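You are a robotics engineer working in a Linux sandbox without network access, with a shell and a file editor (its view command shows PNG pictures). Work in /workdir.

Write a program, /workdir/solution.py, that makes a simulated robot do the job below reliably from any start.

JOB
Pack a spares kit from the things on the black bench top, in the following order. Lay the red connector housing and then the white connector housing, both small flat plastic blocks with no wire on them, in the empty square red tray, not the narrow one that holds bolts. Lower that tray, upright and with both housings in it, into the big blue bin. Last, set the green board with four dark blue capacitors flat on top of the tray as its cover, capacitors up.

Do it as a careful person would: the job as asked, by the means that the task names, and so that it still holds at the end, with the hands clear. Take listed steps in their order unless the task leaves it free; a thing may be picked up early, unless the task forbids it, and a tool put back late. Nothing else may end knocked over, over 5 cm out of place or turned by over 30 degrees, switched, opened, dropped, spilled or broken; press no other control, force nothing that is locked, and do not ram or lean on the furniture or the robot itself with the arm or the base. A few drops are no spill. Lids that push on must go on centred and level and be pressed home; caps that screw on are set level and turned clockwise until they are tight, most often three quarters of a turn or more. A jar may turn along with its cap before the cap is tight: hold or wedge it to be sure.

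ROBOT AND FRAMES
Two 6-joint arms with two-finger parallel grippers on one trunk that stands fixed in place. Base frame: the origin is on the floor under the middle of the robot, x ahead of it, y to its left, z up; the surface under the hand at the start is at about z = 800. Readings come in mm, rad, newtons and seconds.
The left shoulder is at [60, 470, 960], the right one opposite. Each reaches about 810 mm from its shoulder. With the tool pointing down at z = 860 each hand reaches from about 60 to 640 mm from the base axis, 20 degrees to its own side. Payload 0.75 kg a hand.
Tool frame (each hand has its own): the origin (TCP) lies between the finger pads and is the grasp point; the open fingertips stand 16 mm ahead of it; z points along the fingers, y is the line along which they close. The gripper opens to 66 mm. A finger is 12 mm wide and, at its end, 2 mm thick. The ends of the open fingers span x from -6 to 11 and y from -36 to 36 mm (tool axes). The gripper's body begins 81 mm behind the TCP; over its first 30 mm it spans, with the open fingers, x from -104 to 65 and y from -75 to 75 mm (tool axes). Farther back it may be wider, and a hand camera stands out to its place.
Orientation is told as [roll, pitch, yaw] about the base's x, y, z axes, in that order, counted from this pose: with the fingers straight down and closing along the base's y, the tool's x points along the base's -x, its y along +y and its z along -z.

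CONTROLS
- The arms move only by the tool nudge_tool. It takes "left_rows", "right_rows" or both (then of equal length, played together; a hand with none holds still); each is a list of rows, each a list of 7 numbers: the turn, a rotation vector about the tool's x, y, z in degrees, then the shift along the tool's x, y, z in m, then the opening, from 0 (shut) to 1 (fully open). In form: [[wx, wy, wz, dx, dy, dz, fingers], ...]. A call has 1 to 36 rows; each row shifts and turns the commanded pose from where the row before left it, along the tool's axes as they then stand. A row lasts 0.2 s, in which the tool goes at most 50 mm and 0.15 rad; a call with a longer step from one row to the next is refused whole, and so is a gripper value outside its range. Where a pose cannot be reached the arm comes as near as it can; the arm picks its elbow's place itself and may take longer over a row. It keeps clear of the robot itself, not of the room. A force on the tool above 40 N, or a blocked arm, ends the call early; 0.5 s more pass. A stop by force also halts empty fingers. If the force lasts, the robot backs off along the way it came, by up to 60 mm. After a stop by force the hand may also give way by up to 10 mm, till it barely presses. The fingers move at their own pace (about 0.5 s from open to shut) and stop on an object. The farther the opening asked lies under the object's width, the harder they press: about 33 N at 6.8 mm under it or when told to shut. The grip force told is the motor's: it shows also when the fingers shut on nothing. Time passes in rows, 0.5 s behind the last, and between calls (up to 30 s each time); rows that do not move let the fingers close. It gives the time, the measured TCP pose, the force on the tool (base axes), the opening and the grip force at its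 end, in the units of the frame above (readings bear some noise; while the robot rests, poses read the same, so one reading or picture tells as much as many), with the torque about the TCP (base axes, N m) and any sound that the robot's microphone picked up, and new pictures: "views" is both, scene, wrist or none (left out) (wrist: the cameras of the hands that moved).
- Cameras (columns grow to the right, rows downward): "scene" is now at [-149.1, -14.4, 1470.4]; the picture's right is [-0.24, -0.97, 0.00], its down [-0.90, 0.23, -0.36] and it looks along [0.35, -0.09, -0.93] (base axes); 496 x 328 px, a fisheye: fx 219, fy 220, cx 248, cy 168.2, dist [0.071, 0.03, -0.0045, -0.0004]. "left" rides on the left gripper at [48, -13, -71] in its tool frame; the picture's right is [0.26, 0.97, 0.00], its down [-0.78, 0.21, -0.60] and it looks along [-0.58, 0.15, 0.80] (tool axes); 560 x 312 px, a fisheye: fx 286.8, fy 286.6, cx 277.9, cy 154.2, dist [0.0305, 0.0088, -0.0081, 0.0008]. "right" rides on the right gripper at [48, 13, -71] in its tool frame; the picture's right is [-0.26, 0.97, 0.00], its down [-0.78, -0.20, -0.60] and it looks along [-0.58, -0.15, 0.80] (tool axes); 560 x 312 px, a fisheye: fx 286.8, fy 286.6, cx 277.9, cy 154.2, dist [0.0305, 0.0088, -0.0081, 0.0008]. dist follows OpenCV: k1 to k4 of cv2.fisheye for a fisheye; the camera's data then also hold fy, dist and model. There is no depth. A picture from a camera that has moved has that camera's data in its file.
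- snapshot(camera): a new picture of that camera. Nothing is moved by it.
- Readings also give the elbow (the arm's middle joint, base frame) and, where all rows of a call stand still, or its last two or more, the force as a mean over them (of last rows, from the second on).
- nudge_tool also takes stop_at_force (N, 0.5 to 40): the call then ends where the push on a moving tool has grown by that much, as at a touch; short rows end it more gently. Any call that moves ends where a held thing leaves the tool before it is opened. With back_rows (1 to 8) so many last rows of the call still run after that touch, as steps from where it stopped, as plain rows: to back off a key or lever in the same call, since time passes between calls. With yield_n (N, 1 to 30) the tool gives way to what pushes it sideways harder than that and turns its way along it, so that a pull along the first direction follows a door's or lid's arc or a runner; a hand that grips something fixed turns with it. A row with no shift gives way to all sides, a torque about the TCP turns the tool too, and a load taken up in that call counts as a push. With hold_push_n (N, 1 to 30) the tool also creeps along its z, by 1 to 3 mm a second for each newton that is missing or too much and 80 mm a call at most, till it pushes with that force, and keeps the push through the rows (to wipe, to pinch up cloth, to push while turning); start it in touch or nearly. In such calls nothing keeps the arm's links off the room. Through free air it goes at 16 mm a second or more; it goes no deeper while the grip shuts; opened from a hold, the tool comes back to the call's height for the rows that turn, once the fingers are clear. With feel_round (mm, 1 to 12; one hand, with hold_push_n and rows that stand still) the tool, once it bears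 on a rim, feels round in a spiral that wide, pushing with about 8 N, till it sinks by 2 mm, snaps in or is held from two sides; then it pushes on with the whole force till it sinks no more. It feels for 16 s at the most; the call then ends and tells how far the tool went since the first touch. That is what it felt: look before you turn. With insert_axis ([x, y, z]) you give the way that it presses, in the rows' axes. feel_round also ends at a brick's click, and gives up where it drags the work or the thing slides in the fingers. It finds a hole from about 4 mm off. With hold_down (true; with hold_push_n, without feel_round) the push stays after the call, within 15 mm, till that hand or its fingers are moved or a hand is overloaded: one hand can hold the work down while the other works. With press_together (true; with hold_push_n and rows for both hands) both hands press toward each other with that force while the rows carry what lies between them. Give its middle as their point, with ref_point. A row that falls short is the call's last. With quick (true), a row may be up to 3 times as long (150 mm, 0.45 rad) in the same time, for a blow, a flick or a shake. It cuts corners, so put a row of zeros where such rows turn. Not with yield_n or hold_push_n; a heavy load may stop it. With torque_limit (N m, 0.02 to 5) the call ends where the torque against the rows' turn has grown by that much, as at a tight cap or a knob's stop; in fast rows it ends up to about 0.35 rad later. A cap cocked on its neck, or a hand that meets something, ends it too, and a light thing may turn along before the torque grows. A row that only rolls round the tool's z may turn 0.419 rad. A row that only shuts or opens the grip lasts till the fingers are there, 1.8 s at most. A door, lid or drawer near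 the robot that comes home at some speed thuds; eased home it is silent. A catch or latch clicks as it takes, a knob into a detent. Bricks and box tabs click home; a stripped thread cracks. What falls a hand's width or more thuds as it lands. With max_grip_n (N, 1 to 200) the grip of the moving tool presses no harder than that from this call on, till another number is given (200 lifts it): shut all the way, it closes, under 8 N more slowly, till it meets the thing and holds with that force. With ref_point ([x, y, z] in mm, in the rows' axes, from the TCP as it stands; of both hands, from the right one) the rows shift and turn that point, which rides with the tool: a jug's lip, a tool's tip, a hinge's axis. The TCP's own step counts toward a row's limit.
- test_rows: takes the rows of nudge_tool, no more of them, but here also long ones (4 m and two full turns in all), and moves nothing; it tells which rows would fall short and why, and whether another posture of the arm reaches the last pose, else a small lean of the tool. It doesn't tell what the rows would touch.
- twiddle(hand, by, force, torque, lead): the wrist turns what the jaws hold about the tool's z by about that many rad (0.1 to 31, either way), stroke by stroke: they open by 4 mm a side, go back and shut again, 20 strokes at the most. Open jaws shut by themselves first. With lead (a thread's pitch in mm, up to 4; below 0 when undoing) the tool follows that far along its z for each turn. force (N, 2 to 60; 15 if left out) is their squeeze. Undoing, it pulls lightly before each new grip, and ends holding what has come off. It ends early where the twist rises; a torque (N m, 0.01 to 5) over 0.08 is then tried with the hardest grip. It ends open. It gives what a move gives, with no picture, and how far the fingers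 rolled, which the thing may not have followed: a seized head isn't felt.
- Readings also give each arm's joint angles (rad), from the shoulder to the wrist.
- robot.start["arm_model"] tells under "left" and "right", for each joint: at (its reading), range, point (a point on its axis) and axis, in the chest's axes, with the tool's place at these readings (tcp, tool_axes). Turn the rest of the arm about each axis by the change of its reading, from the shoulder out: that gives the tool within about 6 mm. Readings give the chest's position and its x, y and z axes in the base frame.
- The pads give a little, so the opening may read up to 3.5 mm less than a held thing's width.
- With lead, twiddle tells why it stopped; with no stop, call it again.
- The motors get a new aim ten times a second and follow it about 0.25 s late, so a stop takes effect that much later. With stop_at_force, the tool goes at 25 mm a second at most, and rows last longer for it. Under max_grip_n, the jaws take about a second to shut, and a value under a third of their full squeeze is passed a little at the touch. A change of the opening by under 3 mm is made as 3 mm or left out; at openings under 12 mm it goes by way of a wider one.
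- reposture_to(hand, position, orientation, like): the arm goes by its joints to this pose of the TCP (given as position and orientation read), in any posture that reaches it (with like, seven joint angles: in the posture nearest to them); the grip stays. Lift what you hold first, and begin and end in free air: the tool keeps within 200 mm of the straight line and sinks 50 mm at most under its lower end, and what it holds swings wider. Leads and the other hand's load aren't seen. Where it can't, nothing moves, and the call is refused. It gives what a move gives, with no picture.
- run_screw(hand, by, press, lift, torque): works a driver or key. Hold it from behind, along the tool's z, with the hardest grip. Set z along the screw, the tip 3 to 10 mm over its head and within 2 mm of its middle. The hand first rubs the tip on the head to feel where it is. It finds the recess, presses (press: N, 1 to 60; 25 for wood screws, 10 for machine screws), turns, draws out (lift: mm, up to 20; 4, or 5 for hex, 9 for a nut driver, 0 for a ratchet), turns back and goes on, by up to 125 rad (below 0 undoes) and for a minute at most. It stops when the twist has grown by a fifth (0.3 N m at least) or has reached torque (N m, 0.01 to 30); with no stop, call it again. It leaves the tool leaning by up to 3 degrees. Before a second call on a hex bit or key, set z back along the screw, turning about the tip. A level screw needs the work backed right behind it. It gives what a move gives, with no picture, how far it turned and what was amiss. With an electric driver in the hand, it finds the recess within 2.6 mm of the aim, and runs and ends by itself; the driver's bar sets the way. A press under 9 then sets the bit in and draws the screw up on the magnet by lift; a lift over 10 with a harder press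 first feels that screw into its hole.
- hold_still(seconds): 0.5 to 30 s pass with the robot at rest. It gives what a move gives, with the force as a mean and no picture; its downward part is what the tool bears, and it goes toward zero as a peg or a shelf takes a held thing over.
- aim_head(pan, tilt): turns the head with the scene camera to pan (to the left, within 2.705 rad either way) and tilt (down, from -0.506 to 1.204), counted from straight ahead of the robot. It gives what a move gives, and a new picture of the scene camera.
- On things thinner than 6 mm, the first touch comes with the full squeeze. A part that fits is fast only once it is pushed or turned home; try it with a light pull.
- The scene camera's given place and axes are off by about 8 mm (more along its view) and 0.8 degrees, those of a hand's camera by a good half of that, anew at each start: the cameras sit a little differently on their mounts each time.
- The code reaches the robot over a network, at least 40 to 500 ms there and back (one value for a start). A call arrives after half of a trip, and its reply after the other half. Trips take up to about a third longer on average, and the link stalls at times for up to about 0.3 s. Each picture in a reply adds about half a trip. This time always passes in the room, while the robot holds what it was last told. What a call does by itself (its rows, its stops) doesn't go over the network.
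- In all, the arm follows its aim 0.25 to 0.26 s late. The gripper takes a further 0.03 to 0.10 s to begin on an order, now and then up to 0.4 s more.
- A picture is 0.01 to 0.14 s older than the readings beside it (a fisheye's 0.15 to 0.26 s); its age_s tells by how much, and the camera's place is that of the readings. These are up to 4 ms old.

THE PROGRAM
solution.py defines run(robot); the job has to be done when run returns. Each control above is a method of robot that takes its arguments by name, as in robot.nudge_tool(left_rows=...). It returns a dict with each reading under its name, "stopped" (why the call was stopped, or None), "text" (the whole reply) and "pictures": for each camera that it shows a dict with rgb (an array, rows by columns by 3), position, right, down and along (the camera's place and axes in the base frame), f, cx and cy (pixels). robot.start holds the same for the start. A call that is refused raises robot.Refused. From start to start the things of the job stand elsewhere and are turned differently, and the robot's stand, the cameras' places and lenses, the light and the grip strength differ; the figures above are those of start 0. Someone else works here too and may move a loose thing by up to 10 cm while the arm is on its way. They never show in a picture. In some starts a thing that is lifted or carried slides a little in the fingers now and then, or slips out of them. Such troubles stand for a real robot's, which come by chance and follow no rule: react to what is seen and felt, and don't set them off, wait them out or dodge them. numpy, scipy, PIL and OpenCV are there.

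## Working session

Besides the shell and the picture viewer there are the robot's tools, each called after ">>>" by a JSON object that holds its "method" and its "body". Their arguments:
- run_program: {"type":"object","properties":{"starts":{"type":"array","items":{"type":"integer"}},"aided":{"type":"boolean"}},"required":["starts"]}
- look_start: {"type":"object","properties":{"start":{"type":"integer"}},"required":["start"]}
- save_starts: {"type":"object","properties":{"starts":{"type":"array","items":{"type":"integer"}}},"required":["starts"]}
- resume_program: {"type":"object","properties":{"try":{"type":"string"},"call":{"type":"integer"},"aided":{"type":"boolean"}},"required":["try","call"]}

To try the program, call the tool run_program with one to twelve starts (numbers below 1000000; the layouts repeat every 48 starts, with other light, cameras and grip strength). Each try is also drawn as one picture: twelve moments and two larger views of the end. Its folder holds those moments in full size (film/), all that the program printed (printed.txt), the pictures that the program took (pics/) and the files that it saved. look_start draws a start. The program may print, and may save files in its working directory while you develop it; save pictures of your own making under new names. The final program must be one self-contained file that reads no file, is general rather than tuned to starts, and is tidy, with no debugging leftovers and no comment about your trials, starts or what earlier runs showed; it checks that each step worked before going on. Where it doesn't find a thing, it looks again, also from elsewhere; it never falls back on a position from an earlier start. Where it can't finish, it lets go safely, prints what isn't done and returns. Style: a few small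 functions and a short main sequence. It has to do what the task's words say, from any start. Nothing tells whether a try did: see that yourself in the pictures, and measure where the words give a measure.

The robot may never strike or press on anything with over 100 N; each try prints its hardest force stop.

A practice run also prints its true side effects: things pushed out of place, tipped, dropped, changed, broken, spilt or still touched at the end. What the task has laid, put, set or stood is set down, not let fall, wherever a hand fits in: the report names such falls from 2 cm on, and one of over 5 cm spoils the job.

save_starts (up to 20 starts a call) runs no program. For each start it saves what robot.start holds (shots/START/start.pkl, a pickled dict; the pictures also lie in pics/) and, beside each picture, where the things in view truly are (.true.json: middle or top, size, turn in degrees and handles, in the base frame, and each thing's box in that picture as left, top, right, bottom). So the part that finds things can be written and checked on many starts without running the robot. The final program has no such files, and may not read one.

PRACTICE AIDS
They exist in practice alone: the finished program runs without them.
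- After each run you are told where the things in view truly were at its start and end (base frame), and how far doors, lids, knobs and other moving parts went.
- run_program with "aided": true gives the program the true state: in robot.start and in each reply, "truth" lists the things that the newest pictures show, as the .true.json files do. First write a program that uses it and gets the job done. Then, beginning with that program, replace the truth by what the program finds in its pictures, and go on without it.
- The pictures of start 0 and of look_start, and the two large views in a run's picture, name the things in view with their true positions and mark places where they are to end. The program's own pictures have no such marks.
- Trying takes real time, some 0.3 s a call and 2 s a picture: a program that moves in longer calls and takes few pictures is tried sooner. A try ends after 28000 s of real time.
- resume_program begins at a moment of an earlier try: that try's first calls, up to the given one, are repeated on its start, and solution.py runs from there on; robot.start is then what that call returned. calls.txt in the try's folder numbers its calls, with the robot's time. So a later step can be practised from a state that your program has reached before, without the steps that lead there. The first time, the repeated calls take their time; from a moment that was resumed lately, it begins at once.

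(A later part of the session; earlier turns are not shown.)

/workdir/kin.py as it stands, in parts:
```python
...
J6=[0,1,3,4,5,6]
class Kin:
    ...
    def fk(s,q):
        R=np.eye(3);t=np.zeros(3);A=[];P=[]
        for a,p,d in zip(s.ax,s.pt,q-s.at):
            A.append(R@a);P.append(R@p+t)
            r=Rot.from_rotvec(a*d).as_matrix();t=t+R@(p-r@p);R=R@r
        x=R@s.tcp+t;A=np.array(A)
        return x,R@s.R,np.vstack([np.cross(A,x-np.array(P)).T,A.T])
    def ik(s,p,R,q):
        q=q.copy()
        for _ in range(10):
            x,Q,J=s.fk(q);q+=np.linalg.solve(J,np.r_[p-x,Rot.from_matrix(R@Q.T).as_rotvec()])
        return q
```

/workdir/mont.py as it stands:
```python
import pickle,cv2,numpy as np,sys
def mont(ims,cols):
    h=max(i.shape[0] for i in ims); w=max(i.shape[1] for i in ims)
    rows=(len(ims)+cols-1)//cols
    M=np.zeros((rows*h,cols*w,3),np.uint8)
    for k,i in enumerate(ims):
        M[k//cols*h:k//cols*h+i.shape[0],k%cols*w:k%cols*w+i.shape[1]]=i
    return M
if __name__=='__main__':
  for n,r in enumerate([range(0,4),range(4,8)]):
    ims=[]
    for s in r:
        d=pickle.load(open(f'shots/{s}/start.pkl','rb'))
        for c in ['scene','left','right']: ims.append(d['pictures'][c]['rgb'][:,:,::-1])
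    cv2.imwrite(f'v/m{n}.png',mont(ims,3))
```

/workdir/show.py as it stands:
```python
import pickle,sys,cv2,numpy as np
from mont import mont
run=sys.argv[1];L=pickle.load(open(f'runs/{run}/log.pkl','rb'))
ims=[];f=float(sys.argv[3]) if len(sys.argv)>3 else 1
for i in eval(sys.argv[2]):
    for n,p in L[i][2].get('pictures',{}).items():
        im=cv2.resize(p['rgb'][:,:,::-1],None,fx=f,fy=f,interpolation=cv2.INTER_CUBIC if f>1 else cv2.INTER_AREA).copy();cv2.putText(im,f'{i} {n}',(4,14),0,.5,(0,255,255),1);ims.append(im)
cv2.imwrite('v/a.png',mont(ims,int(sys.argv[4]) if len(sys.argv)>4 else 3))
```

```bash
cd /workdir && python3 show.py 007_start4 "[12,13,15,16,18,19,21,105,120,127,130,150]" 1 3; python3 - <<'E'
import pickle,numpy as np
np.set_printoptions(suppress=True, precision=3, linewidth=170)
L=pickle.load(open('runs/007_start4/log.pkl','rb'))
for i in list(range(8,34))+list(range(50,57)):
    n,k,r=L[i]
    print(i,n,[kk for kk in k],r['t'],r['right_position'],r['right_force'],r['right_joint angles'],list(r.get('pictures',{})), [l for l in r['text'].split('\n') if not l.startswith(('left_', 'right_', 'chest','t:','head'))])
E
```

```text
8 reposture_to ['hand', 'position', 'orientation', 'like'] 18.4 [250.1, -398.6, 1049.3] [6.7, 3.2, 2.8] [0.356, -0.52, 0.0, 2.094, 0.003, 1.566, 0.358] [] []
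9 reposture_to ['hand', 'position', 'orientation', 'like'] 19.3 [249.8, -398.9, 1056.2] [-4.8, -3.3, -7.1] [0.358, -0.52, 0.0, 2.072, 0.002, 1.59, 0.36] [] []
10 nudge_tool ['left_rows'] 24.2 [249.9, -398.7, 1057.5] [-3.8, -2.0, -5.1] [0.358, -0.52, 0.0, 2.066, 0.0, 1.592, 0.36] [] ["left joints allow a turn about the tool's z of: [1.396, -4.712]"]
11 nudge_tool ['right_rows'] 26.8 [329.8, -132.1, 1034.8] [-9.4, -13.1, -7.0] [0.897, 0.26, 0.0, 1.311, -0.002, 1.583, 0.895] [] ["right joints allow a turn about the tool's z of: [2.094, -3.84]"]
12 nudge_tool ['right_rows', 'views'] 27.5 [330.2, -131.7, 1034.8] [-8.8, -11.4, -6.0] [0.899, 0.262, 0.0, 1.307, -0.002, 1.583, 0.895] ['right'] ["right joints allow a turn about the tool's z of: [2.094, -3.84]"]
13 nudge_tool ['left_rows', 'views'] 28.4 [330.2, -131.6, 1034.9] [-9.1, -13.6, -6.7] [0.899, 0.264, 0.0, 1.307, -0.002, 1.583, 0.895] ['left'] ["left joints allow a turn about the tool's z of: [1.396, -4.712]"]
14 nudge_tool ['right_rows'] 29.5 [330.1, -131.4, 1034.9] [-4.4, -6.0, -1.1] [0.899, 0.264, 0.0, 1.307, -0.002, 1.583, 0.895] [] ["right joints allow a turn about the tool's z of: [2.094, -3.84]"]
15 nudge_tool ['right_rows', 'views'] 30.3 [330.1, -131.3, 1034.8] [-3.9, -5.6, -2.0] [0.899, 0.264, 0.0, 1.307, -0.002, 1.583, 0.895] ['right'] ["right joints allow a turn about the tool's z of: [2.094, -3.84]"]
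16 nudge_tool ['left_rows', 'views'] 31.1 [330.0, -131.3, 1034.8] [-3.6, -4.9, -0.6] [0.899, 0.264, 0.0, 1.307, -0.002, 1.583, 0.895] ['left'] ["left joints allow a turn about the tool's z of: [1.396, -4.712]"]
17 nudge_tool ['right_rows'] 35.2 [330.3, -130.3, 1034.5] [-3.1, -3.2, -0.1] [0.901, 0.269, 0.0, 1.299, -0.002, 1.588, -0.667] [] ["right joints allow a turn about the tool's z of: [3.665, -2.269]"]
18 nudge_tool ['right_rows', 'views'] 36.0 [330.3, -130.2, 1034.5] [-2.1, -3.7, 0.6] [0.901, 0.269, 0.0, 1.299, -0.002, 1.588, -0.667] ['right'] ["right joints allow a turn about the tool's z of: [3.665, -2.269]"]
19 nudge_tool ['left_rows', 'views'] 36.8 [330.3, -130.2, 1034.5] [-2.1, -3.5, 0.7] [0.901, 0.269, 0.0, 1.299, -0.002, 1.588, -0.667] ['left'] ["left joints allow a turn about the tool's z of: [1.396, -4.712]"]
20 nudge_tool ['left_rows'] 41.8 [330.4, -130.1, 1034.3] [-2.0, -2.6, 0.4] [0.901, 0.271, 0.0, 1.299, -0.002, 1.588, -0.667] [] ["left joints allow a turn about the tool's z of: [3.316, -2.618]"]
21 nudge_tool ['right_rows'] 45.8 [419.2, -30.8, 942.6] [-14.6, -17.8, -3.2] [0.885, 0.911, 0.0, 0.506, -0.002, 1.738, 0.881] [] ["right joints allow a turn about the tool's z of: [2.094, -3.84]"]
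22 nudge_tool ['right_rows', 'views'] 46.6 [419.2, -30.6, 942.9] [-18.6, -21.7, -4.9] [0.885, 0.918, 0.0, 0.494, 0.0, 1.747, 0.881] ['right'] ["right joints allow a turn about the tool's z of: [2.094, -3.84]"]
23 nudge_tool ['right_rows'] 48.1 [422.7, -26.9, 916.2] [2.7, 3.3, 5.6] [0.885, 0.925, 0.0, 0.571, 0.0, 1.656, 0.881] [] ["right joints allow a turn about the tool's z of: [2.094, -3.84]"]
24 nudge_tool ['right_rows'] 48.9 [422.6, -26.9, 915.7] [1.5, 1.6, 5.3] [0.885, 0.925, 0.0, 0.572, 0.0, 1.655, 0.881] [] ["right joints allow a turn about the tool's z of: [2.094, -3.84]"]
25 nudge_tool ['right_rows'] 49.6 [422.5, -26.8, 915.3] [2.2, 1.2, 4.7] [0.885, 0.925, 0.0, 0.572, 0.0, 1.655, 0.881] [] ["right joints allow a turn about the tool's z of: [2.094, -3.84]"]
26 nudge_tool ['right_rows'] 50.4 [422.4, -26.8, 915.0] [-0.2, 1.3, 4.4] [0.885, 0.925, 0.0, 0.572, 0.0, 1.655, 0.881] [] ["right joints allow a turn about the tool's z of: [2.094, -3.84]"]
27 nudge_tool ['right_rows'] 51.2 [422.7, -26.9, 914.8] [1.1, 1.4, 3.8] [0.885, 0.925, 0.0, 0.572, 0.0, 1.655, 0.881] [] ["right joints allow a turn about the tool's z of: [2.094, -3.84]"]
28 nudge_tool ['right_rows'] 52.2 [418.0, -32.5, 874.0] [18.9, 23.0, 0.0] [0.885, 0.927, 0.0, 0.709, 0.0, 1.557, 0.881] [] ["right joints allow a turn about the tool's z of: [2.094, -3.84]"]
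29 nudge_tool ['right_rows'] 53.0 [417.9, -32.6, 873.7] [17.9, 22.9, 0.3] [0.885, 0.927, 0.0, 0.71, 0.0, 1.555, 0.881] [] ["right joints allow a turn about the tool's z of: [2.094, -3.84]"]
30 nudge_tool ['right_rows'] 53.8 [417.9, -32.7, 873.8] [17.9, 22.2, 0.1] [0.885, 0.925, 0.0, 0.71, 0.0, 1.555, 0.881] [] ["right joints allow a turn about the tool's z of: [2.094, -3.84]"]
31 nudge_tool ['right_rows'] 54.6 [417.9, -32.7, 873.9] [15.9, 20.5, 0.5] [0.885, 0.925, 0.0, 0.71, 0.0, 1.555, 0.881] [] ["right joints allow a turn about the tool's z of: [2.094, -3.84]"]
32 nudge_tool ['right_rows'] 55.3 [417.9, -32.7, 874.0] [15.1, 20.1, -1.2] [0.885, 0.925, 0.0, 0.71, 0.0, 1.555, 0.881] [] ["right joints allow a turn about the tool's z of: [2.094, -3.84]"]
33 nudge_tool ['right_rows'] 59.3 [300.2, -51.7, 928.2] [10.4, 19.0, 0.6] [1.051, 0.511, 0.0, 1.278, -0.002, 1.4, -0.445] [] ["right joints allow a turn about the tool's z of: [3.491, -2.618]"]
50 nudge_tool ['right_rows'] 78.5 [332.1, 2.8, 915.7] [-1.0, -1.0, 3.7] [1.049, 0.749, 0.0, 0.902, -0.002, 1.497, 1.545] [] ["right joints allow a turn about the tool's z of: [1.396, -4.538]"]
51 nudge_tool ['right_rows'] 79.2 [332.1, 2.7, 915.5] [-1.5, -0.5, 4.3] [1.049, 0.749, 0.0, 0.904, -0.002, 1.497, 1.545] [] ["right joints allow a turn about the tool's z of: [1.396, -4.538]"]
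52 nudge_tool ['right_rows'] 80.2 [329.7, -1.7, 890.7] [4.9, 8.1, 3.9] [1.049, 0.749, 0.0, 0.986, -0.002, 1.424, 1.545] [] ["right joints allow a turn about the tool's z of: [1.396, -4.538]"]
53 nudge_tool ['right_rows'] 81.0 [329.6, -1.8, 890.2] [4.7, 7.4, 3.5] [1.049, 0.749, 0.0, 0.988, -0.002, 1.424, 1.545] [] ["right joints allow a turn about the tool's z of: [1.396, -4.538]"]
54 nudge_tool ['right_rows'] 81.8 [329.3, -1.9, 890.1] [3.9, 7.3, 3.4] [1.049, 0.749, 0.0, 0.988, -0.002, 1.424, 1.545] [] ["right joints allow a turn about the tool's z of: [1.396, -4.538]"]
55 nudge_tool ['right_rows'] 82.6 [329.3, -2.0, 889.9] [3.8, 7.8, 2.4] [1.049, 0.749, 0.0, 0.988, -0.002, 1.424, 1.545] [] ["right joints allow a turn about the tool's z of: [1.396, -4.538]"]
56 nudge_tool ['right_rows'] 83.4 [329.3, -2.1, 889.8] [3.5, 5.8, 2.5] [1.049, 0.749, 0.0, 0.988, -0.002, 1.424, 1.545] [] ["right joints allow a turn about the tool's z of: [1.396, -4.538]"]
```

View /workdir/v/a.png

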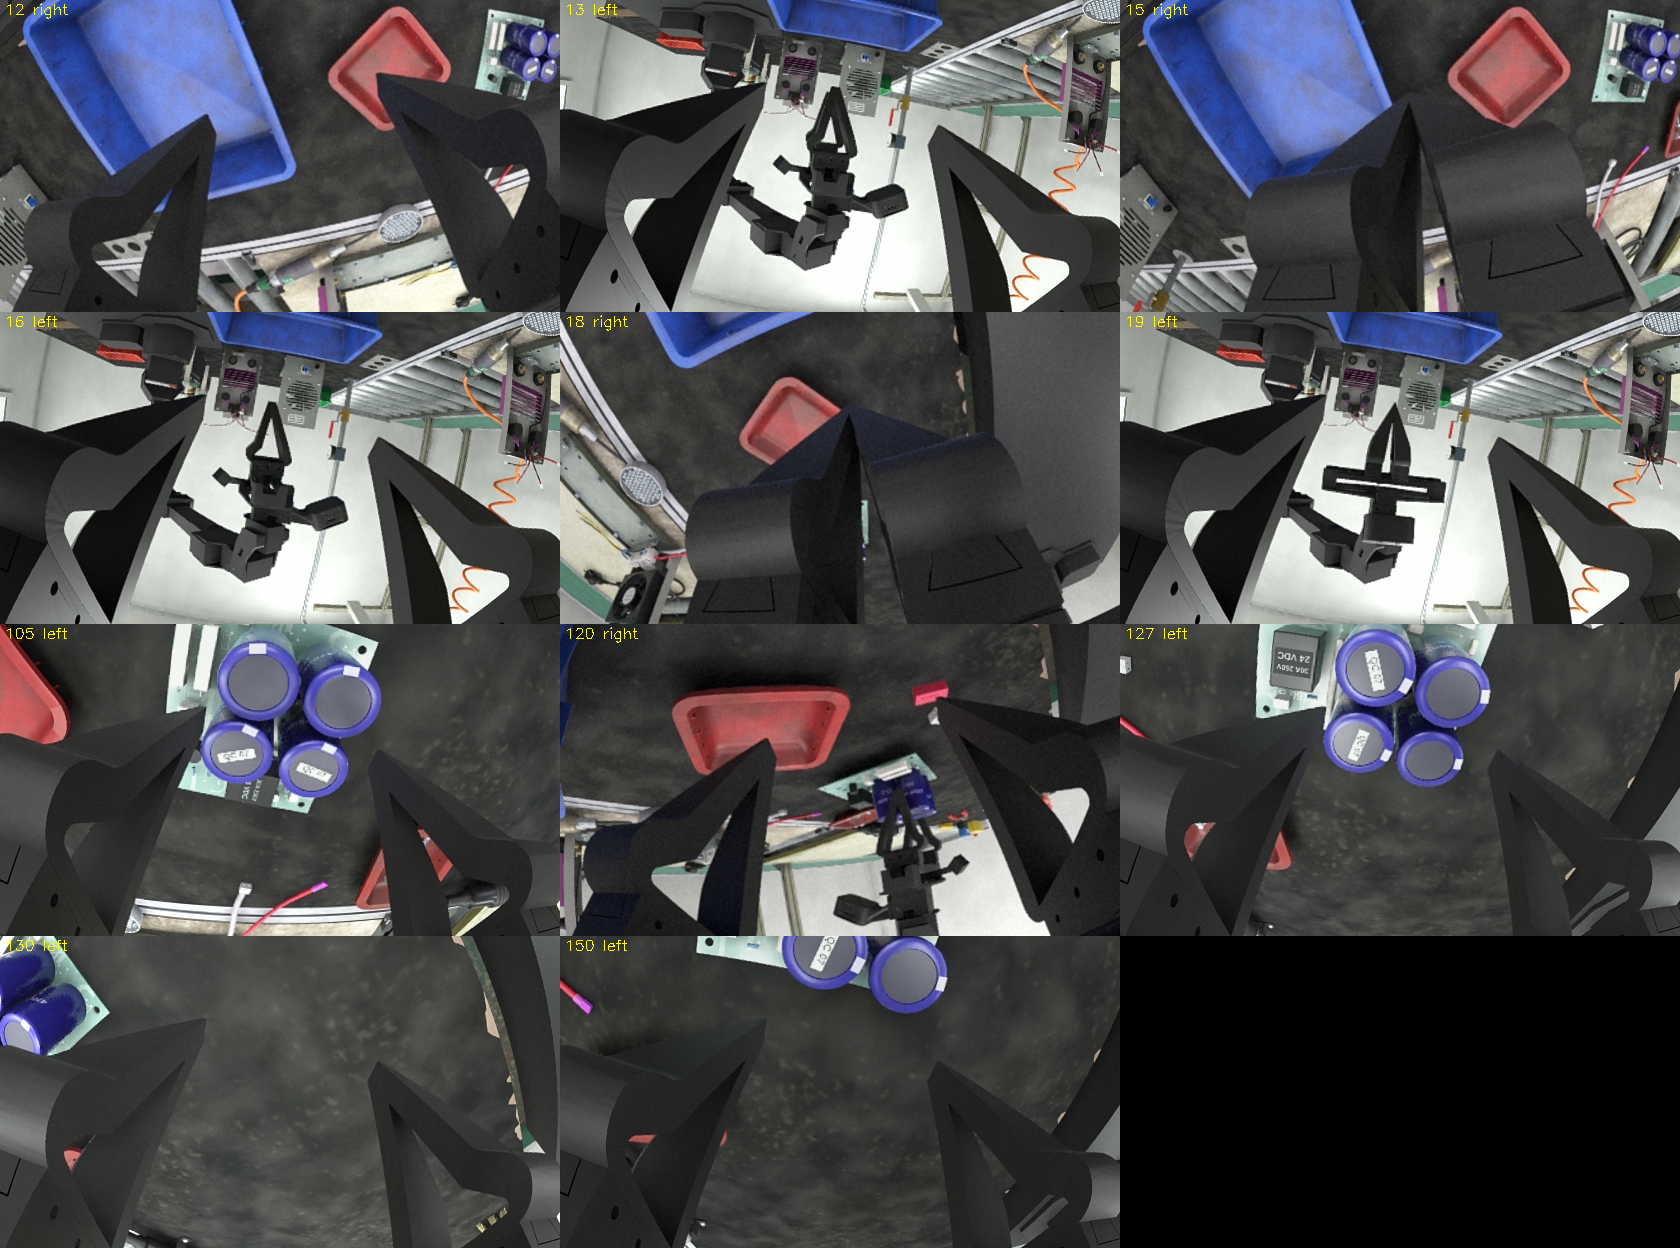

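```bash
cd /workdir && cat kin.py; cat an1.py | head -60; python3 - <<'E'
import pickle,numpy as np
L=pickle.load(open('runs/007_start4/log.pkl','rb'))
s=L[0][2]
import pprint
pprint.pprint(s['arm_model'],width=160)
print(L[28][2]['text'])
print(L[28][1])
E
```

```text
import numpy as np
from scipy.spatial.transform import Rotation as Rot
J6=[0,1,3,4,5,6]
class Kin:
    def __init__(s,start,h):
        m=start['arm_model'][h];c=np.array(start['chest position'])
        s.at=np.array(m['at'])[J6];s.pt=np.array(m['point'])[J6]+c;s.ax=np.array(m['axis'])[J6];s.ax/=np.linalg.norm(s.ax,axis=1)[:,None]
        s.tcp=np.array(m['tcp'])+c;s.R=Rot.from_matrix(np.array(m['tool_axes']).T).as_matrix()
    def fk(s,q):
        R=np.eye(3);t=np.zeros(3);A=[];P=[]
        for a,p,d in zip(s.ax,s.pt,q-s.at):
            A.append(R@a);P.append(R@p+t)
            r=Rot.from_rotvec(a*d).as_matrix();t=t+R@(p-r@p);R=R@r
        x=R@s.tcp+t;A=np.array(A)
        return x,R@s.R,np.vstack([np.cross(A,x-np.array(P)).T,A.T])
    def ik(s,p,R,q):
        q=q.copy()
        for _ in range(10):
            x,Q,J=s.fk(q);q+=np.linalg.solve(J,np.r_[p-x,Rot.from_matrix(R@Q.T).as_rotvec()])
        return q
from vis0 import *
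from mont import mont
np.set_printoptions(suppress=True,precision=1,linewidth=170)
MT=pickle.load(open('mount.pkl','rb'));O=[]
for si,s in enumerate((1,4,10,19)):
  L=pickle.load(open(f'runs/005_start{s}/log.pkl','rb'));prev={}
  for tag,c,r in L:
    if 'out of reach' in r['text'] and s!=4:break
    if tag in NAMES:
        t=[t for t in r['truth'] if t['name']==tag and 'centre' in t]
        if not t:continue
        o=Obs(NAMES[tag],r,c[0],MT[si*2+(c[0]=='right')],t[0]);o.s=s
        best=None
        for x0 in (np.zeros(6),prev.get(c[0],np.zeros(6))):
            o.x=x0.copy();o.fit(M0[o.name])
            if best is None or o.score>best[0]:best=(o.score,o.x.copy())
        o.x=best[1];o.fit(M0[o.name],(3,2));O.append(o)
        if o.score>.7:prev[c[0]]=o.x
G=[o for o in O if o.score>.6]
for name in M0:
    S=[o for o in O if o.name==name and o.score>(.6 if name!="bin" else .25)];n=len(M0[name])
    if not S:continue
    for it in range(2):
        from scipy.sparse import lil_matrix
        def res(z):return np.concatenate([np.r_[o.res(x,z[:n]),x/[.06,.06,.06,8,8,8]] for o,x in zip(S,z[n:].reshape(-1,6))]+[(z[:n]-M0[name])/5])
        z0=np.r_[M0[name],np.ravel([o.x for o in S])];k=len(S[0].res(S[0].x,M0[name]))+6
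        sp=lil_matrix((k*len(S)+n,len(z0)));sp[:,:n]=1
        for i in range(len(S)):sp[i*k:i*k+k,n+6*i:n+6*i+6]=1
        z=least_squares(res,z0,jac_sparsity=sp,loss='soft_l1',f_scale=.7,x_scale='jac',max_nfev=40,tr_options=dict(atol=1e-10,btol=1e-10,maxiter=3000)).x
        M0[name]=z[:n]
        for o,x in zip(S,z[n:].reshape(-1,6)):o.x=x;o.fit(M0[name],(3,2))
    print(name,M0[name])
for o in O:
    print(o.s,o.h[0],o.name[:4],'%.2f %.2f %.2f'%(o.score,o.vis,o.rms),'D',np.degrees(o.x[:3]),'Dtool',np.degrees(o.Q.T@o.x[:3]),'dp',o.x[3:],'q',o.j[[0,1,3,5,6]]) if 0 else 0
pickle.dump([(o.s,o.h,o.name,o.score,o.vis,o.x,o.q,o.Q,o.j) for o in O],open('D.pkl','wb'))
cv2.imwrite('v/b.png',mont([o.draw(M0[o.name]) for o in O if o.s==4][1::3],3))

for s in (1,4,10,19):
  for h in('left','right'):
    for n in M0:
        X=np.array([np.r_[np.degrees(o.x[:3]),o.x[3:],o.Q.T@o.x[3:]] for o in O if o.s==s and o.h==h and o.name==n and o.score>.8])
        if len(X):print(s,h[0],n[:4],len(X),X.mean(0),X.std(0))
o=[o for o in O if o.s==4 and o.name=='tray'][2];R,C=o.cam(o.x)
def ortho(o,z,W,f):
    R,C=o.cam(o.x);g=(np.arange(2*W*f)-W*f)/f;X=np.dstack([*np.meshgrid(g,g),np.full((len(g),)*2,z)]);u=proj(o.p,X,R,C).astype(np.float32)
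    im=cv2.remap(o.p['rgb'][:,:,::-1],u[...,0],u[...,1],cv2.INTER_CUBIC)
    for k in range(-W//10*10,W+1,10):
        for l in range(-W//10*10,W+1,10):cv2.circle(im,(int((k+W)*f),int((l+W)*f)),1,(255,255,255),-1)
    return im
ob=[o for o in O if o.s==4 and o.name=='bin'][3]
cv2.imwrite('v/b.png',mont([ortho(o,22,70,4),ortho(o,3,70,4),ortho(ob,3,140,2)],3))
{'left': {'at': [1.0479, 0.22916, 0.0, 1.25123, 0.00017, 1.67325, 1.0465],
          'axis': [[0.0, 0.0, -1.0],
                   [0.8664, 0.4994, 0.0],
                   [0.0, 0.0, 0.0],
                   [0.8664, 0.4994, 0.0],
                   [-0.4974, 0.8628, -0.0902],
                   [0.8664, 0.4994, -0.0001],
                   [0.0062, -0.0106, 0.9999]],
          'point': [[60.0, 470.0, -48.0],
                    [60.0, 470.0, 0.0],
                    [60.0, 470.0, 0.0],
                    [123.0, 360.7, 278.6],
                    [222.5, 188.1, 296.7],
                    [272.2, 101.8, 305.7],
                    [271.6, 103.0, 200.9]],
          'range': [[-3.05433, 3.05433], [-1.81514, 1.22173], [0.0, 0.0], [0.03491, 3.10669], [-3.05433, 3.05433], [-1.8326, 2.19911], [-3.05433, 3.05433]],
          'slides': [False, False, False, False, False, False, False],
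          'tcp': [271.1, 104.0, 105.9],
          'tool_axes': [[-1.0, 0.0005, 0.0054], [0.0006, 0.9999, 0.0106], [-0.0054, 0.0106, -0.9999]]},
 'right': {'at': [0.70494, 0.11519, 0.0, 1.40447, -0.0007, 1.63328, 0.70267],
           'axis': [[0.0, 0.0, 1.0],
                    [-0.6479, 0.7617, 0.0],
                    [0.0, 0.0, 0.0],
                    [-0.6479, 0.7617, 0.0],
                    [0.7607, 0.6471, 0.0512],
                    [-0.6479, 0.7617, -0.0007],
                    [-0.0081, -0.0078, -0.9999]],
           'point': [[60.0, -470.0, -48.1],
                     [60.0, -470.0, 0.0],
                     [60.0, -470.0, 0.0],
                     [131.3, -409.3, 291.2],
                     [283.5, -279.9, 301.4],
                     [359.5, -215.2, 306.5],
                     [358.7, -216.0, 201.8]],
           'range': [[-3.05433, 3.05433], [-1.81514, 1.22173], [0.0, 0.0], [0.03491, 3.10669], [-3.05433, 3.05433], [-1.8326, 2.19911], [-3.05433, 3.05433]],
           'slides': [False, False, False, False, False, False, False],
           'tcp': [358.0, -216.8, 106.8],
           'tool_axes': [[-1.0, -0.0013, 0.0073], [-0.0014, 1.0, -0.0077], [-0.0073, -0.0078, -0.9999]]}}
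t: 52.2
left_position: [250.3, 399.0, 1045.6]
left_orientation: [0.005, 0.016, -0.003]
left_force: [4.6, -2.2, 0.8]
left_wrist_torque: [-0.01, -0.24, -0.01]
left_finger_gap: 66.0
left_gripper_force: 0.1
left_joint angles: [0.356, -0.506, 0.0, 2.096, 0.0, 1.569, 0.353]
left_elbow: [-26.9, 503.1, 1251.1]
right_position: [418.0, -32.5, 874.0]
right_orientation: [-0.038, 0.031, 0.002]
right_force: [18.9, 23.0, 0.0]
right_wrist_torque: [-0.27, 0.12, 0.02]
right_finger_gap: 66.0
right_gripper_force: 0.1
right_joint angles: [0.885, 0.927, 0.0, 0.709, 0.0, 1.557, 0.881]
right_elbow: [234.9, -256.7, 1093.0]
right joints allow a turn about the tool's z of: [2.094, -3.84]
chest position: [0.0, 0.1, 959.8]
chest axes: [[1.0, 0.0, 0.0], [0.0, 1.0, 0.0], [0.0, 0.0, 1.0]]
head pan, tilt: [0.002, 0.852]
{'right_rows': [[0.0, 0.0, -4.625709967708821e-05, 0.0015, -0.002, 0.01, 1.0], [0.0, 0.0, 4.625709968981044e-05, 0.0015000016146769326, -0.001999998788991309, 0.01, 1.0]]}
```

```bash
cd /workdir && cat > an2.py <<'E'
import pickle,sys,numpy as np
from kin import *
np.set_printoptions(suppress=True, precision=1, linewidth=200,formatter={'float':lambda x:'%7.1f'%x})
D=np.diag([-1.,1,-1])
def trace(run,h):
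    L=pickle.load(open(f'runs/{run}/log.pkl','rb'));s=L[0][2];K=Kin(s,h)
    p=np.array(s[h+'_position']);R=Rot.from_euler('xyz',s[h+'_orientation']).as_matrix()@D
    out=[]
    for i,(n,k,r) in enumerate(L):
        if i==0 or not isinstance(k,dict):continue
        mv=False
        if n=='reposture_to' and k['hand']==h:
            p=np.array(k['position']);R=Rot.from_euler('xyz',k['orientation']).as_matrix()@D;mv=True
        for row in k.get(h+'_rows',[]):
            p=p+R@np.array(row[3:6])*1000;R=R@Rot.from_rotvec(np.radians(row[:3])).as_matrix();mv=True
        if not mv:continue
        q=np.array(r[h+'_joint angles'])[J6]
        x,Q,J=K.fk(q)
        pm=np.array(r[h+'_position']);Rm=Rot.from_euler('xyz',r[h+'_orientation']).as_matrix()@D
        qm=K.ik(pm,Rm,q);qc=K.ik(p,R,q)
        tau=J.T@np.r_[np.array(r[h+'_force'])/1000,r[h+'_wrist_torque']]
        out.append((i,r['t'],qm,qc,pm,p,tau,x))
    return out
if __name__=='__main__':
    prev=None
    for i,t,qm,qc,pm,p,tau,x in trace(sys.argv[1],sys.argv[2]):
        if prev is not None:print('%3d %5.1f'%(i,t),'dc',(qc-prev[1])*1e3,'e',(qc-qm)*1e3,'tau',tau[:4],'dp',p-pm)
        prev=qm,qc
E
python3 an2.py 007_start4 right
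```

```text
  5  10.7 dc [   -0.0     0.0     0.0     0.0    -0.0    -0.0] e [   -1.5   -12.7     8.3    -6.8    -9.5     2.6] tau [    0.8     0.6    -3.0    -0.8] dp [   -1.1    -1.5     2.3]
  6  13.8 dc [ -517.1   -63.4    14.6  1013.2   637.0  -901.7] e [   -4.7    -0.1     1.1    -0.3     6.7    -4.7] tau [    0.3    -0.4    -3.4     0.3] dp [   -1.1    -1.5    -0.3]
  9  19.3 dc [    4.7     0.7   -34.8     0.3    26.5     4.8] e [    3.9     1.0   -14.4    -1.5     6.4     0.8] tau [   -0.3     0.6     2.9    -0.2] dp [    1.3     1.0     4.1]
 11  26.8 dc [  539.3   777.1  -760.2     0.0    -9.6   539.4] e [    1.6    -1.4   -15.4     2.3     5.8     3.6] tau [   -0.3     1.5     5.0    -0.1] dp [    0.2     2.1     5.2]
 12  27.5 dc [   -0.0    -0.0     0.0    -0.0    -0.0    -0.0] e [    1.7    -3.4   -12.4     2.3     4.9     3.8] tau [   -0.0     1.2     4.3     0.0] dp [   -0.2     1.7     5.2]
 14  29.5 dc [    0.0     0.0    -0.0     0.0     0.0     0.0] e [    1.1    -4.0   -11.2     2.3     4.3     3.2] tau [   -0.1    -0.2     1.7     0.0] dp [   -0.1     1.4     5.1]
 15  30.3 dc [    0.0     0.0     0.0     0.0     0.0     0.0] e [    1.0    -4.3   -11.1     2.3     4.5     3.0] tau [   -0.2     0.2     1.8     0.0] dp [   -0.1     1.3     5.2]
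 17  35.2 dc [    0.3    -0.3     0.4    -1.1    -0.1 -1569.7] e [    0.1    -9.7    -4.3     1.9     0.3    -4.9] tau [    0.1    -0.3     0.9    -0.0] dp [   -0.3     0.3     5.5]
 18  36.0 dc [    0.0     0.0     0.0     0.0     0.0     0.0] e [   -0.0   -10.0    -3.9     1.9     0.1    -5.1] tau [   -0.3    -0.5     0.7    -0.2] dp [   -0.3     0.2     5.5]
 21  45.8 dc [  -14.8   649.4  -807.3     1.1   157.8  1555.3] e [   -1.0    -4.2   -17.0     2.3     7.5     3.4] tau [   -0.0     2.0     4.3    -0.1] dp [    0.8     0.8     7.4]
 22  46.6 dc [    0.0     0.0    -0.0     0.0     0.0     0.0] e [   -0.7    -9.1    -6.6     0.7     0.7     3.5] tau [    0.4     3.0     5.5     0.0] dp [    0.8     0.6     7.1]
 23  48.1 dc [    0.4    10.9    79.9    -0.0   -90.8     0.3] e [    0.4    -4.7    -3.8     0.6    -0.1     4.4] tau [    0.0    -3.1    -2.1    -0.1] dp [    0.3     0.9     3.8]
 24  48.9 dc [   -0.0     0.0    -0.0     0.0     0.0    -0.0] e [    0.2    -3.8    -7.2     0.6     2.3     4.3] tau [   -0.1    -2.8    -1.6    -0.1] dp [    0.4     0.9     4.3]
 25  49.6 dc [    0.0     0.0     0.0     0.0     0.0     0.0] e [   -0.4    -6.4    -3.5     1.9    -0.2     3.7] tau [   -0.5    -2.5    -1.5    -0.3] dp [    0.5     0.8     4.7]
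 26  50.4 dc [    0.0     0.0     0.0     0.0     0.0     0.0] e [   -0.0    -7.9    -1.7     0.3    -1.9     4.0] tau [    0.6    -2.3    -1.2     0.2] dp [    0.6     0.8     5.0]
 27  51.2 dc [    0.0     0.0     0.0     0.0     0.0     0.0] e [    0.5    -8.7    -0.7     0.3    -2.0     4.5] tau [   -0.0    -2.0    -1.2    -0.1] dp [    0.3     0.9     5.2]
 28  52.2 dc [   -0.4   -42.5   147.7    -0.0  -105.3    -0.4] e [   -0.0   -51.0     9.7     0.2    -7.8     2.6] tau [   -0.0    -2.3    -6.2    -0.1] dp [    2.0     2.5    26.0]
 29  53.0 dc [   -0.0     0.0    -0.0    -0.0     0.0    -0.0] e [   -0.0   -50.2     7.2     0.2    -6.0     2.5] tau [    0.4    -2.3    -6.1     0.1] dp [    2.1     2.6    26.3]
 30  53.8 dc [   -0.0    -0.0     0.0     0.0    -0.0    -0.0] e [    0.1   -49.6     6.4     0.2    -5.8     2.7] tau [    0.2    -2.2    -5.9    -0.0] dp [    2.1     2.7    26.2]
 31  54.6 dc [    0.0     0.0     0.0     0.0     0.0     0.0] e [    0.1   -49.6     6.7     0.2    -6.1     2.7] tau [    0.4    -2.2    -5.5     0.0] dp [    2.1     2.7    26.1]
 32  55.3 dc [    0.0     0.0     0.0     0.0     0.0     0.0] e [    0.1   -49.5     6.9     0.2    -6.4     2.7] tau [    0.6    -1.2    -4.8     0.1] dp [    2.1     2.7    26.0]
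 33  59.3 dc [  166.8  -409.5   559.8    -1.0  -150.2 -1333.1] e [    1.7   -44.2    -1.5     1.0    -0.3    -2.9] tau [    0.1    -0.6    -5.6     0.2] dp [   -0.2     1.7    21.8]
 34  60.1 dc [    0.0     0.0    -0.0     0.0     0.0    -0.0] e [    0.8   -43.3    -2.7     1.9     0.4    -3.0] tau [    0.1    -0.3    -5.2     0.1] dp [    0.1     1.7    21.7]
 35  61.6 dc [   -1.3    40.8    34.7    -0.0   -75.5    -1.2] e [   -1.0    -4.3     0.4     2.1    -5.0    -3.5] tau [    0.3    -2.4    -1.7     0.1] dp [    0.6     0.9     2.0]
 36  62.4 dc [    0.0     0.0     0.0     0.0     0.0     0.0] e [   -1.1    -4.1    -1.0     2.1    -3.8    -3.6] tau [   -0.1    -2.0    -1.6    -0.1] dp [    0.7     1.0     2.3]
 37  63.1 dc [    0.0     0.0     0.0     0.0     0.0     0.0] e [   -1.2    -3.5    -1.6     2.1    -3.8    -3.7] tau [    0.1    -2.1    -1.5    -0.0] dp [    0.8     1.1     2.2]
 38  63.9 dc [    0.0    -0.0     0.0    -0.0     0.0    -0.0] e [   -0.9    -3.6    -2.3     1.2    -3.5    -3.2] tau [    0.4    -2.0    -1.2     0.0] dp [    0.9     1.2     2.4]
 39  64.7 dc [   -0.0    -0.0     0.0    -0.0    -0.0    -0.0] e [   -1.2    -5.0    -0.6     2.1    -5.6    -3.7] tau [   -0.1    -1.7    -1.1    -0.1] dp [    0.9     1.2     2.6]
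 40  65.7 dc [    1.3     2.8    64.7    -0.0   -67.5     1.3] e [   -0.0    -3.1    -1.5     2.2    -4.4    -2.7] tau [    0.1    -2.1    -1.6    -0.1] dp [    0.4     1.5     1.9]
 41  66.5 dc [    0.0     0.0    -0.0    -0.0     0.0     0.0] e [    0.1    -3.4    -2.8     2.2    -2.9    -2.6] tau [    0.2    -2.4    -1.9     0.0] dp [    0.4     1.6     2.4]
 42  67.3 dc [    0.0     0.0    -0.0     0.0     0.0     0.0] e [    0.4    -3.5    -3.5     1.2    -2.4    -2.0] tau [    0.2    -1.8    -1.6     0.0] dp [    0.5     1.7     2.7]
 43  68.1 dc [    0.0     0.0    -0.0    -0.0     0.0     0.0] e [    0.3    -3.3    -4.6     1.2    -1.5    -2.1] tau [   -0.1    -2.2    -1.5    -0.1] dp [    0.6     1.8     2.9]
 44  68.8 dc [    0.0    -0.0     0.0    -0.0    -0.0    -0.0] e [    0.0    -5.4    -2.5     2.1    -3.4    -2.7] tau [    0.1    -1.9    -0.7    -0.1] dp [    0.5     1.7     3.3]
 45  73.9 dc [   -2.6   206.9  -531.1     1.2   323.6  1997.2] e [   -1.7    -2.2   -20.4     3.3    10.7     4.3] tau [    0.2     2.5     6.1     0.0] dp [    1.2     1.6     7.3]
 46  74.7 dc [    0.0     0.0     0.0    -0.0    -0.0     0.0] e [   -1.8    -2.6   -19.6     3.3    10.3     4.2] tau [   -0.3     2.7     5.8    -0.2] dp [    1.2     1.5     7.3]
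 47  76.1 dc [   -1.1    30.5    44.6    -0.0   -75.1    -1.2] e [   -1.7     0.3   -13.0     3.1     7.7     3.1] tau [    0.4    -2.5    -1.6     0.1] dp [    0.9     1.0     3.7]
 48  76.9 dc [   -0.0    -0.0    -0.0     0.0     0.0    -0.0] e [   -1.6     0.6   -14.8     3.1     9.3     3.2] tau [   -0.0    -2.5    -1.3    -0.0] dp [    0.9     1.1     4.1]
 49  77.7 dc [    0.0     0.0     0.0    -0.0    -0.0     0.0] e [   -1.7    -1.1   -11.4     3.2     5.5     3.0] tau [    0.5    -2.8    -1.6     0.1] dp [    1.0     1.1     4.0]
 50  78.5 dc [    0.0     0.0    -0.0     0.0     0.0     0.0] e [   -1.5    -1.0   -12.5     3.2     6.6     3.3] tau [    0.2    -1.7    -0.5     0.0] dp [    0.9     1.2     4.3]
 51  79.2 dc [   -0.0     0.0     0.0    -0.0    -0.0    -0.0] e [   -1.4    -0.7   -13.8     3.2     7.6     3.3] tau [    0.6    -2.0    -0.7     0.2] dp [    0.9     1.3     4.5]
 52  80.2 dc [    1.1   -13.8    92.2     0.0   -78.4     1.0] e [    0.2   -15.5    -3.0     2.5     0.6     4.8] tau [   -0.1    -2.4    -3.2    -0.1] dp [    0.3     1.7     9.3]
 53  81.0 dc [   -0.0     0.0    -0.0    -0.0     0.0    -0.0] e [    0.1   -15.3    -5.2     2.5     2.5     4.7] tau [   -0.2    -2.2    -2.9    -0.1] dp [    0.4     1.8     9.8]
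 54  81.8 dc [   -0.0    -0.0     0.0    -0.0    -0.0    -0.0] e [   -0.3   -15.2    -5.7     2.5     1.9     4.3] tau [    0.2    -2.1    -2.8     0.0] dp [    0.7     1.9     9.9]
 55  82.6 dc [    0.0     0.0    -0.0     0.0     0.0     0.0] e [   -0.2   -14.9    -6.8     2.5     2.8     4.4] tau [    0.4    -1.6    -2.5     0.1] dp [    0.7     2.0    10.1]
 56  83.4 dc [   -0.0     0.0    -0.0     0.0     0.0    -0.0] e [   -0.1   -14.6    -7.7     2.5     3.4     4.5] tau [   -0.1    -1.5    -2.1    -0.1] dp [    0.7     2.1    10.2]
 57  85.4 dc [ -164.2   173.9  -492.6    -0.2   319.1  -664.0] e [   -3.7    12.6   -52.3    -0.0    25.5    -3.7] tau [    0.3     3.3     5.9    -0.0] dp [    3.4     0.8     8.3]
 58  86.2 dc [    0.0     0.0    -0.0    -0.0     0.0     0.0] e [   -3.2     8.8   -45.1    -0.0    22.0    -3.1] tau [    0.5     3.3     5.8     0.1] dp [    2.9     0.7     8.3]
 59  87.2 dc [   -1.7    12.8    58.2     0.0   -80.3    -1.7] e [   -2.2     7.0   -26.1    -2.3     8.0    -2.3] tau [    0.3    -2.7    -1.9     0.0] dp [    3.0     1.0     3.8]
 60  88.0 dc [    0.6     2.5     4.9    -1.5    -5.5     0.5] e [   -1.7     0.6   -18.4    -3.6     3.7    -1.9] tau [    0.2    -0.8     0.7     0.2] dp [    2.8     0.8     5.2]
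 61  88.8 dc [    0.3    -4.0     4.7    -0.8    -2.7     0.2] e [   -1.3    -6.6   -10.7    -4.0    -1.0    -1.6] tau [   -0.2     2.3     4.5     0.0] dp [    2.6     0.8     7.0]
 62  89.6 dc [    0.3    -4.6     4.9    -0.2    -3.0     0.2] e [   -0.8   -17.0     6.1    -4.2   -10.1    -3.1] tau [    0.4     3.5     6.2     0.2] dp [    2.0     0.4     7.9]
 63  90.4 dc [    0.3    -6.7    10.7    -0.2    -5.8    -1.0] e [   -0.4   -22.5   -11.5    -3.7     4.2    -3.9] tau [    0.2    -2.8    -4.1     0.2] dp [    2.1     1.1    16.3]
 64  91.3 dc [   -0.1   -48.7   141.1     0.4   -98.2    -0.7] e [   -0.7   -51.8    -1.0    -2.0    -4.9    -4.4] tau [   -0.1    -2.5    -7.0     0.1] dp [    3.5     3.0    29.7]
 65  92.1 dc [   -0.2   -13.5    -3.1     1.1    -1.5    -0.6] e [   -0.4   -40.6   -21.6    -1.9    11.2    -3.8] tau [    0.0    -2.2    -6.7     0.1] dp [    3.3     3.1    29.6]
 66  92.9 dc [    0.2     5.5   -10.2     0.0     9.1     0.5] e [   -0.3   -33.6   -20.1    -1.4     4.9    -3.4] tau [    0.1     3.6     3.2     0.0] dp [    3.4     3.5    25.2]
 67  93.7 dc [    0.1     3.5     3.0     0.3    -5.1     0.2] e [   -0.3   -30.4   -14.1    -0.2    -2.2    -3.4] tau [    0.3     1.9     1.2     0.0] dp [    3.3     3.7    21.6]
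 68  94.5 dc [   -0.0     2.0     4.0     0.7    -4.7     0.1] e [   -0.5   -28.8    -7.8     0.4    -2.3    -4.5] tau [    0.1    -1.7    -3.6    -0.0] dp [    2.5     2.7    18.8]
 69  98.5 dc [  167.1  -390.0   569.3    -0.9  -148.8 -1330.9] e [    3.3   -42.1    -7.1    -0.0     4.9    -5.1] tau [   -0.8    -0.3    -5.4    -0.2] dp [   -0.5     2.3    22.4]
 70  99.3 dc [    0.0    -0.0     0.0    -0.0     0.0     0.0] e [    2.4   -39.8    -9.5     1.5     6.8    -2.3] tau [   -0.4    -0.3    -4.8    -0.1] dp [   -0.3     2.4    22.0]
 71 100.3 dc [    0.2    13.7    31.0     1.0   -72.4    -2.8] e [    2.3   -25.6     2.5     1.9    -6.3     2.0] tau [    0.1    -1.7    -3.8    -0.1] dp [   -0.6     2.0    11.8]
 72 101.1 dc [   -0.0    10.2     5.7     0.2    -7.3     2.8] e [    2.8   -14.9     3.8     0.4    -6.3     4.9] tau [   -0.3    -2.2    -2.7    -0.1] dp [   -0.9     1.4     6.2]
 73 101.9 dc [    0.4     7.1     0.5    -1.0     0.2     1.9] e [    2.8    -8.6    -4.8     0.7     5.7     6.0] tau [   -0.1    -2.3    -2.6    -0.1] dp [   -1.1     1.2     5.6]
 74 102.7 dc [   -0.0     4.2    -5.7     0.3     7.8     0.7] e [    2.4    -8.0    -8.8    -0.1     1.5     1.6] tau [   -0.6     2.0     5.5    -0.2] dp [    0.2     2.7     6.4]
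 75 103.5 dc [   -0.3     0.5    -2.6    -0.6    -2.8    -2.8] e [    1.8    -8.0   -10.9    -0.3    -2.2    -1.7] tau [    0.3     0.9     3.6     0.1] dp [    1.1     3.6     7.1]
 76 104.5 dc [    0.9     1.9    64.6    -0.1   -70.3    -0.8] e [    3.3    -6.8     3.2    -1.1    -8.3     4.4] tau [    0.1    -2.3    -1.7     0.1] dp [   -0.7     1.7     2.4]
 77 105.2 dc [    1.0     1.6     8.0    -0.5    -3.5     3.9] e [    4.3    -5.0    -3.4    -1.7     2.4     8.3] tau [   -0.4    -2.8    -2.5    -0.1] dp [   -1.1     1.6     3.4]
 78 106.0 dc [    0.6     1.3    -4.3    -0.3     7.0     2.5] e [    4.1    -5.8    -7.6    -0.7     2.0     9.6] tau [   -0.6     0.4     3.2    -0.2] dp [   -0.5     2.8     5.0]
 79 106.8 dc [   -0.1    -0.5    -2.8     0.6    -0.3     0.9] e [    4.4    -6.7   -10.1    -1.0     3.6     6.1] tau [   -0.2    -0.9    -0.1    -0.1] dp [   -0.3     3.2     6.1]
 80 107.6 dc [    0.1    -0.6    -1.6    -0.2     1.0    -2.3] e [    4.6    -7.9   -11.1    -1.3     4.6     3.9] tau [   -0.1    -0.0     2.2    -0.1] dp [   -0.3     3.4     7.0]
 81 112.6 dc [   -5.5   211.2  -524.5     1.9   321.3  1993.3] e [   -2.1    -6.3   -11.0     3.4     1.4     3.9] tau [   -0.4     2.9     6.4    -0.0] dp [    1.4     1.5     6.7]
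 82 113.4 dc [   -0.0    -0.0     0.0    -0.0    -0.0    -0.0] e [   -2.1    -7.0    -9.7     3.4     0.8     3.9] tau [   -0.0     2.2     5.7     0.1] dp [    1.3     1.4     6.7]
 83 114.5 dc [   -2.4    24.8    40.6     2.2   -75.7     1.3] e [   -1.1    -8.2     6.5     2.2    -6.6     3.7] tau [    0.6    -2.5    -1.8     0.1] dp [    0.2     0.1     2.6]
 84 115.2 dc [    0.6     0.4     8.3    -0.8    -3.7    -0.1] e [   -0.1    -7.7    -2.2     1.5     2.4     2.9] tau [   -0.1    -3.0    -2.7    -0.1] dp [   -0.0     0.4     4.9]
 85 116.0 dc [    0.6     0.4    -5.8    -0.5     5.9    -0.4] e [    0.6    -7.0    -9.5    -0.9     4.6     3.8] tau [    0.1     1.5     4.6    -0.1] dp [    0.6     1.3     6.7]
 86 116.8 dc [    0.5     0.5    -4.9    -1.5     1.4     0.5] e [    0.9   -10.0    -3.2    -2.4    -3.5     2.1] tau [   -0.0     2.0     4.8    -0.1] dp [    0.9     1.6     6.4]
 87 117.6 dc [    0.2    -2.0     4.3    -1.0    -5.4    -1.1] e [    1.0   -13.7     3.7    -3.4    -9.9     0.9] tau [    0.1    -1.3    -0.7     0.0] dp [    1.0     1.4     6.4]
 88 118.6 dc [    1.2   -16.7    97.6    -0.7   -82.9     0.4] e [    2.6   -27.1     2.9     0.1    -2.7     3.3] tau [   -0.4    -1.8    -3.9    -0.1] dp [   -0.5     2.0    13.8]
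 89 119.4 dc [    1.0    -7.7    -2.3     2.3     5.5     1.4] e [    2.2   -34.6    -2.2     2.6    -1.6     3.3] tau [   -0.3     2.8     3.4    -0.1] dp [   -0.0     3.4    19.4]
 90 120.2 dc [   -0.2    -4.6    -3.6     1.6     0.8     0.0] e [    1.9   -40.2    -1.8     0.1    -4.1     1.8] tau [   -0.3     3.1     2.4    -0.2] dp [    0.9     3.6    22.3]
 91 121.0 dc [   -0.2    -3.7     0.4    -1.6    -1.6    -1.0] e [    1.3   -43.3    -3.1    -0.6    -1.6     0.4] tau [    0.2    -1.6    -5.8     0.1] dp [    1.3     3.4    24.4]
 92 121.8 dc [   -0.4    -2.0    -1.0    -0.4     1.7    -1.0] e [    0.8   -45.3    -4.0    -1.0     0.1    -0.6] tau [    0.1    -2.0    -6.5     0.1] dp [    1.5     3.2    25.8]
 93 125.2 dc [ -694.6 -1225.7  1112.6    -0.2   145.0 -1193.9] e [   -0.6   -19.0     0.6     0.6     5.4     3.4] tau [    0.2    -0.2    -3.7     0.2] dp [   -2.7    -1.0     3.7]
106 142.6 dc [  658.7   722.1  -100.0   139.6 -1217.1  -557.6] e [    7.0    -3.1   -15.1   -13.8    -3.0    16.3] tau [    0.2     0.3     4.1    -0.1] dp [    1.1     6.0     7.0]
120 155.5 dc [    0.0     0.0    -0.0    -0.0    -0.0     0.0] e [    5.6    -6.9    -8.0   -15.3    -3.5    18.1] tau [   -0.3    -0.9     0.4    -0.0] dp [    0.6     3.8     6.3]
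131 174.7 dc [   34.4   130.7  -202.3   -69.0    68.2    95.1] e [    8.8     5.0   -20.4   -17.4    -0.6    23.6] tau [   -0.4     0.8     4.4    -0.0] dp [    0.5     7.0     4.8]
145 190.9 dc [   -0.0     0.0     0.0     0.0    -0.0    -0.0] e [    6.4    -2.7   -10.2   -15.1    -3.8    21.9] tau [   -0.4    -1.4     0.3    -0.0] dp [    0.3     4.5     5.5]
```

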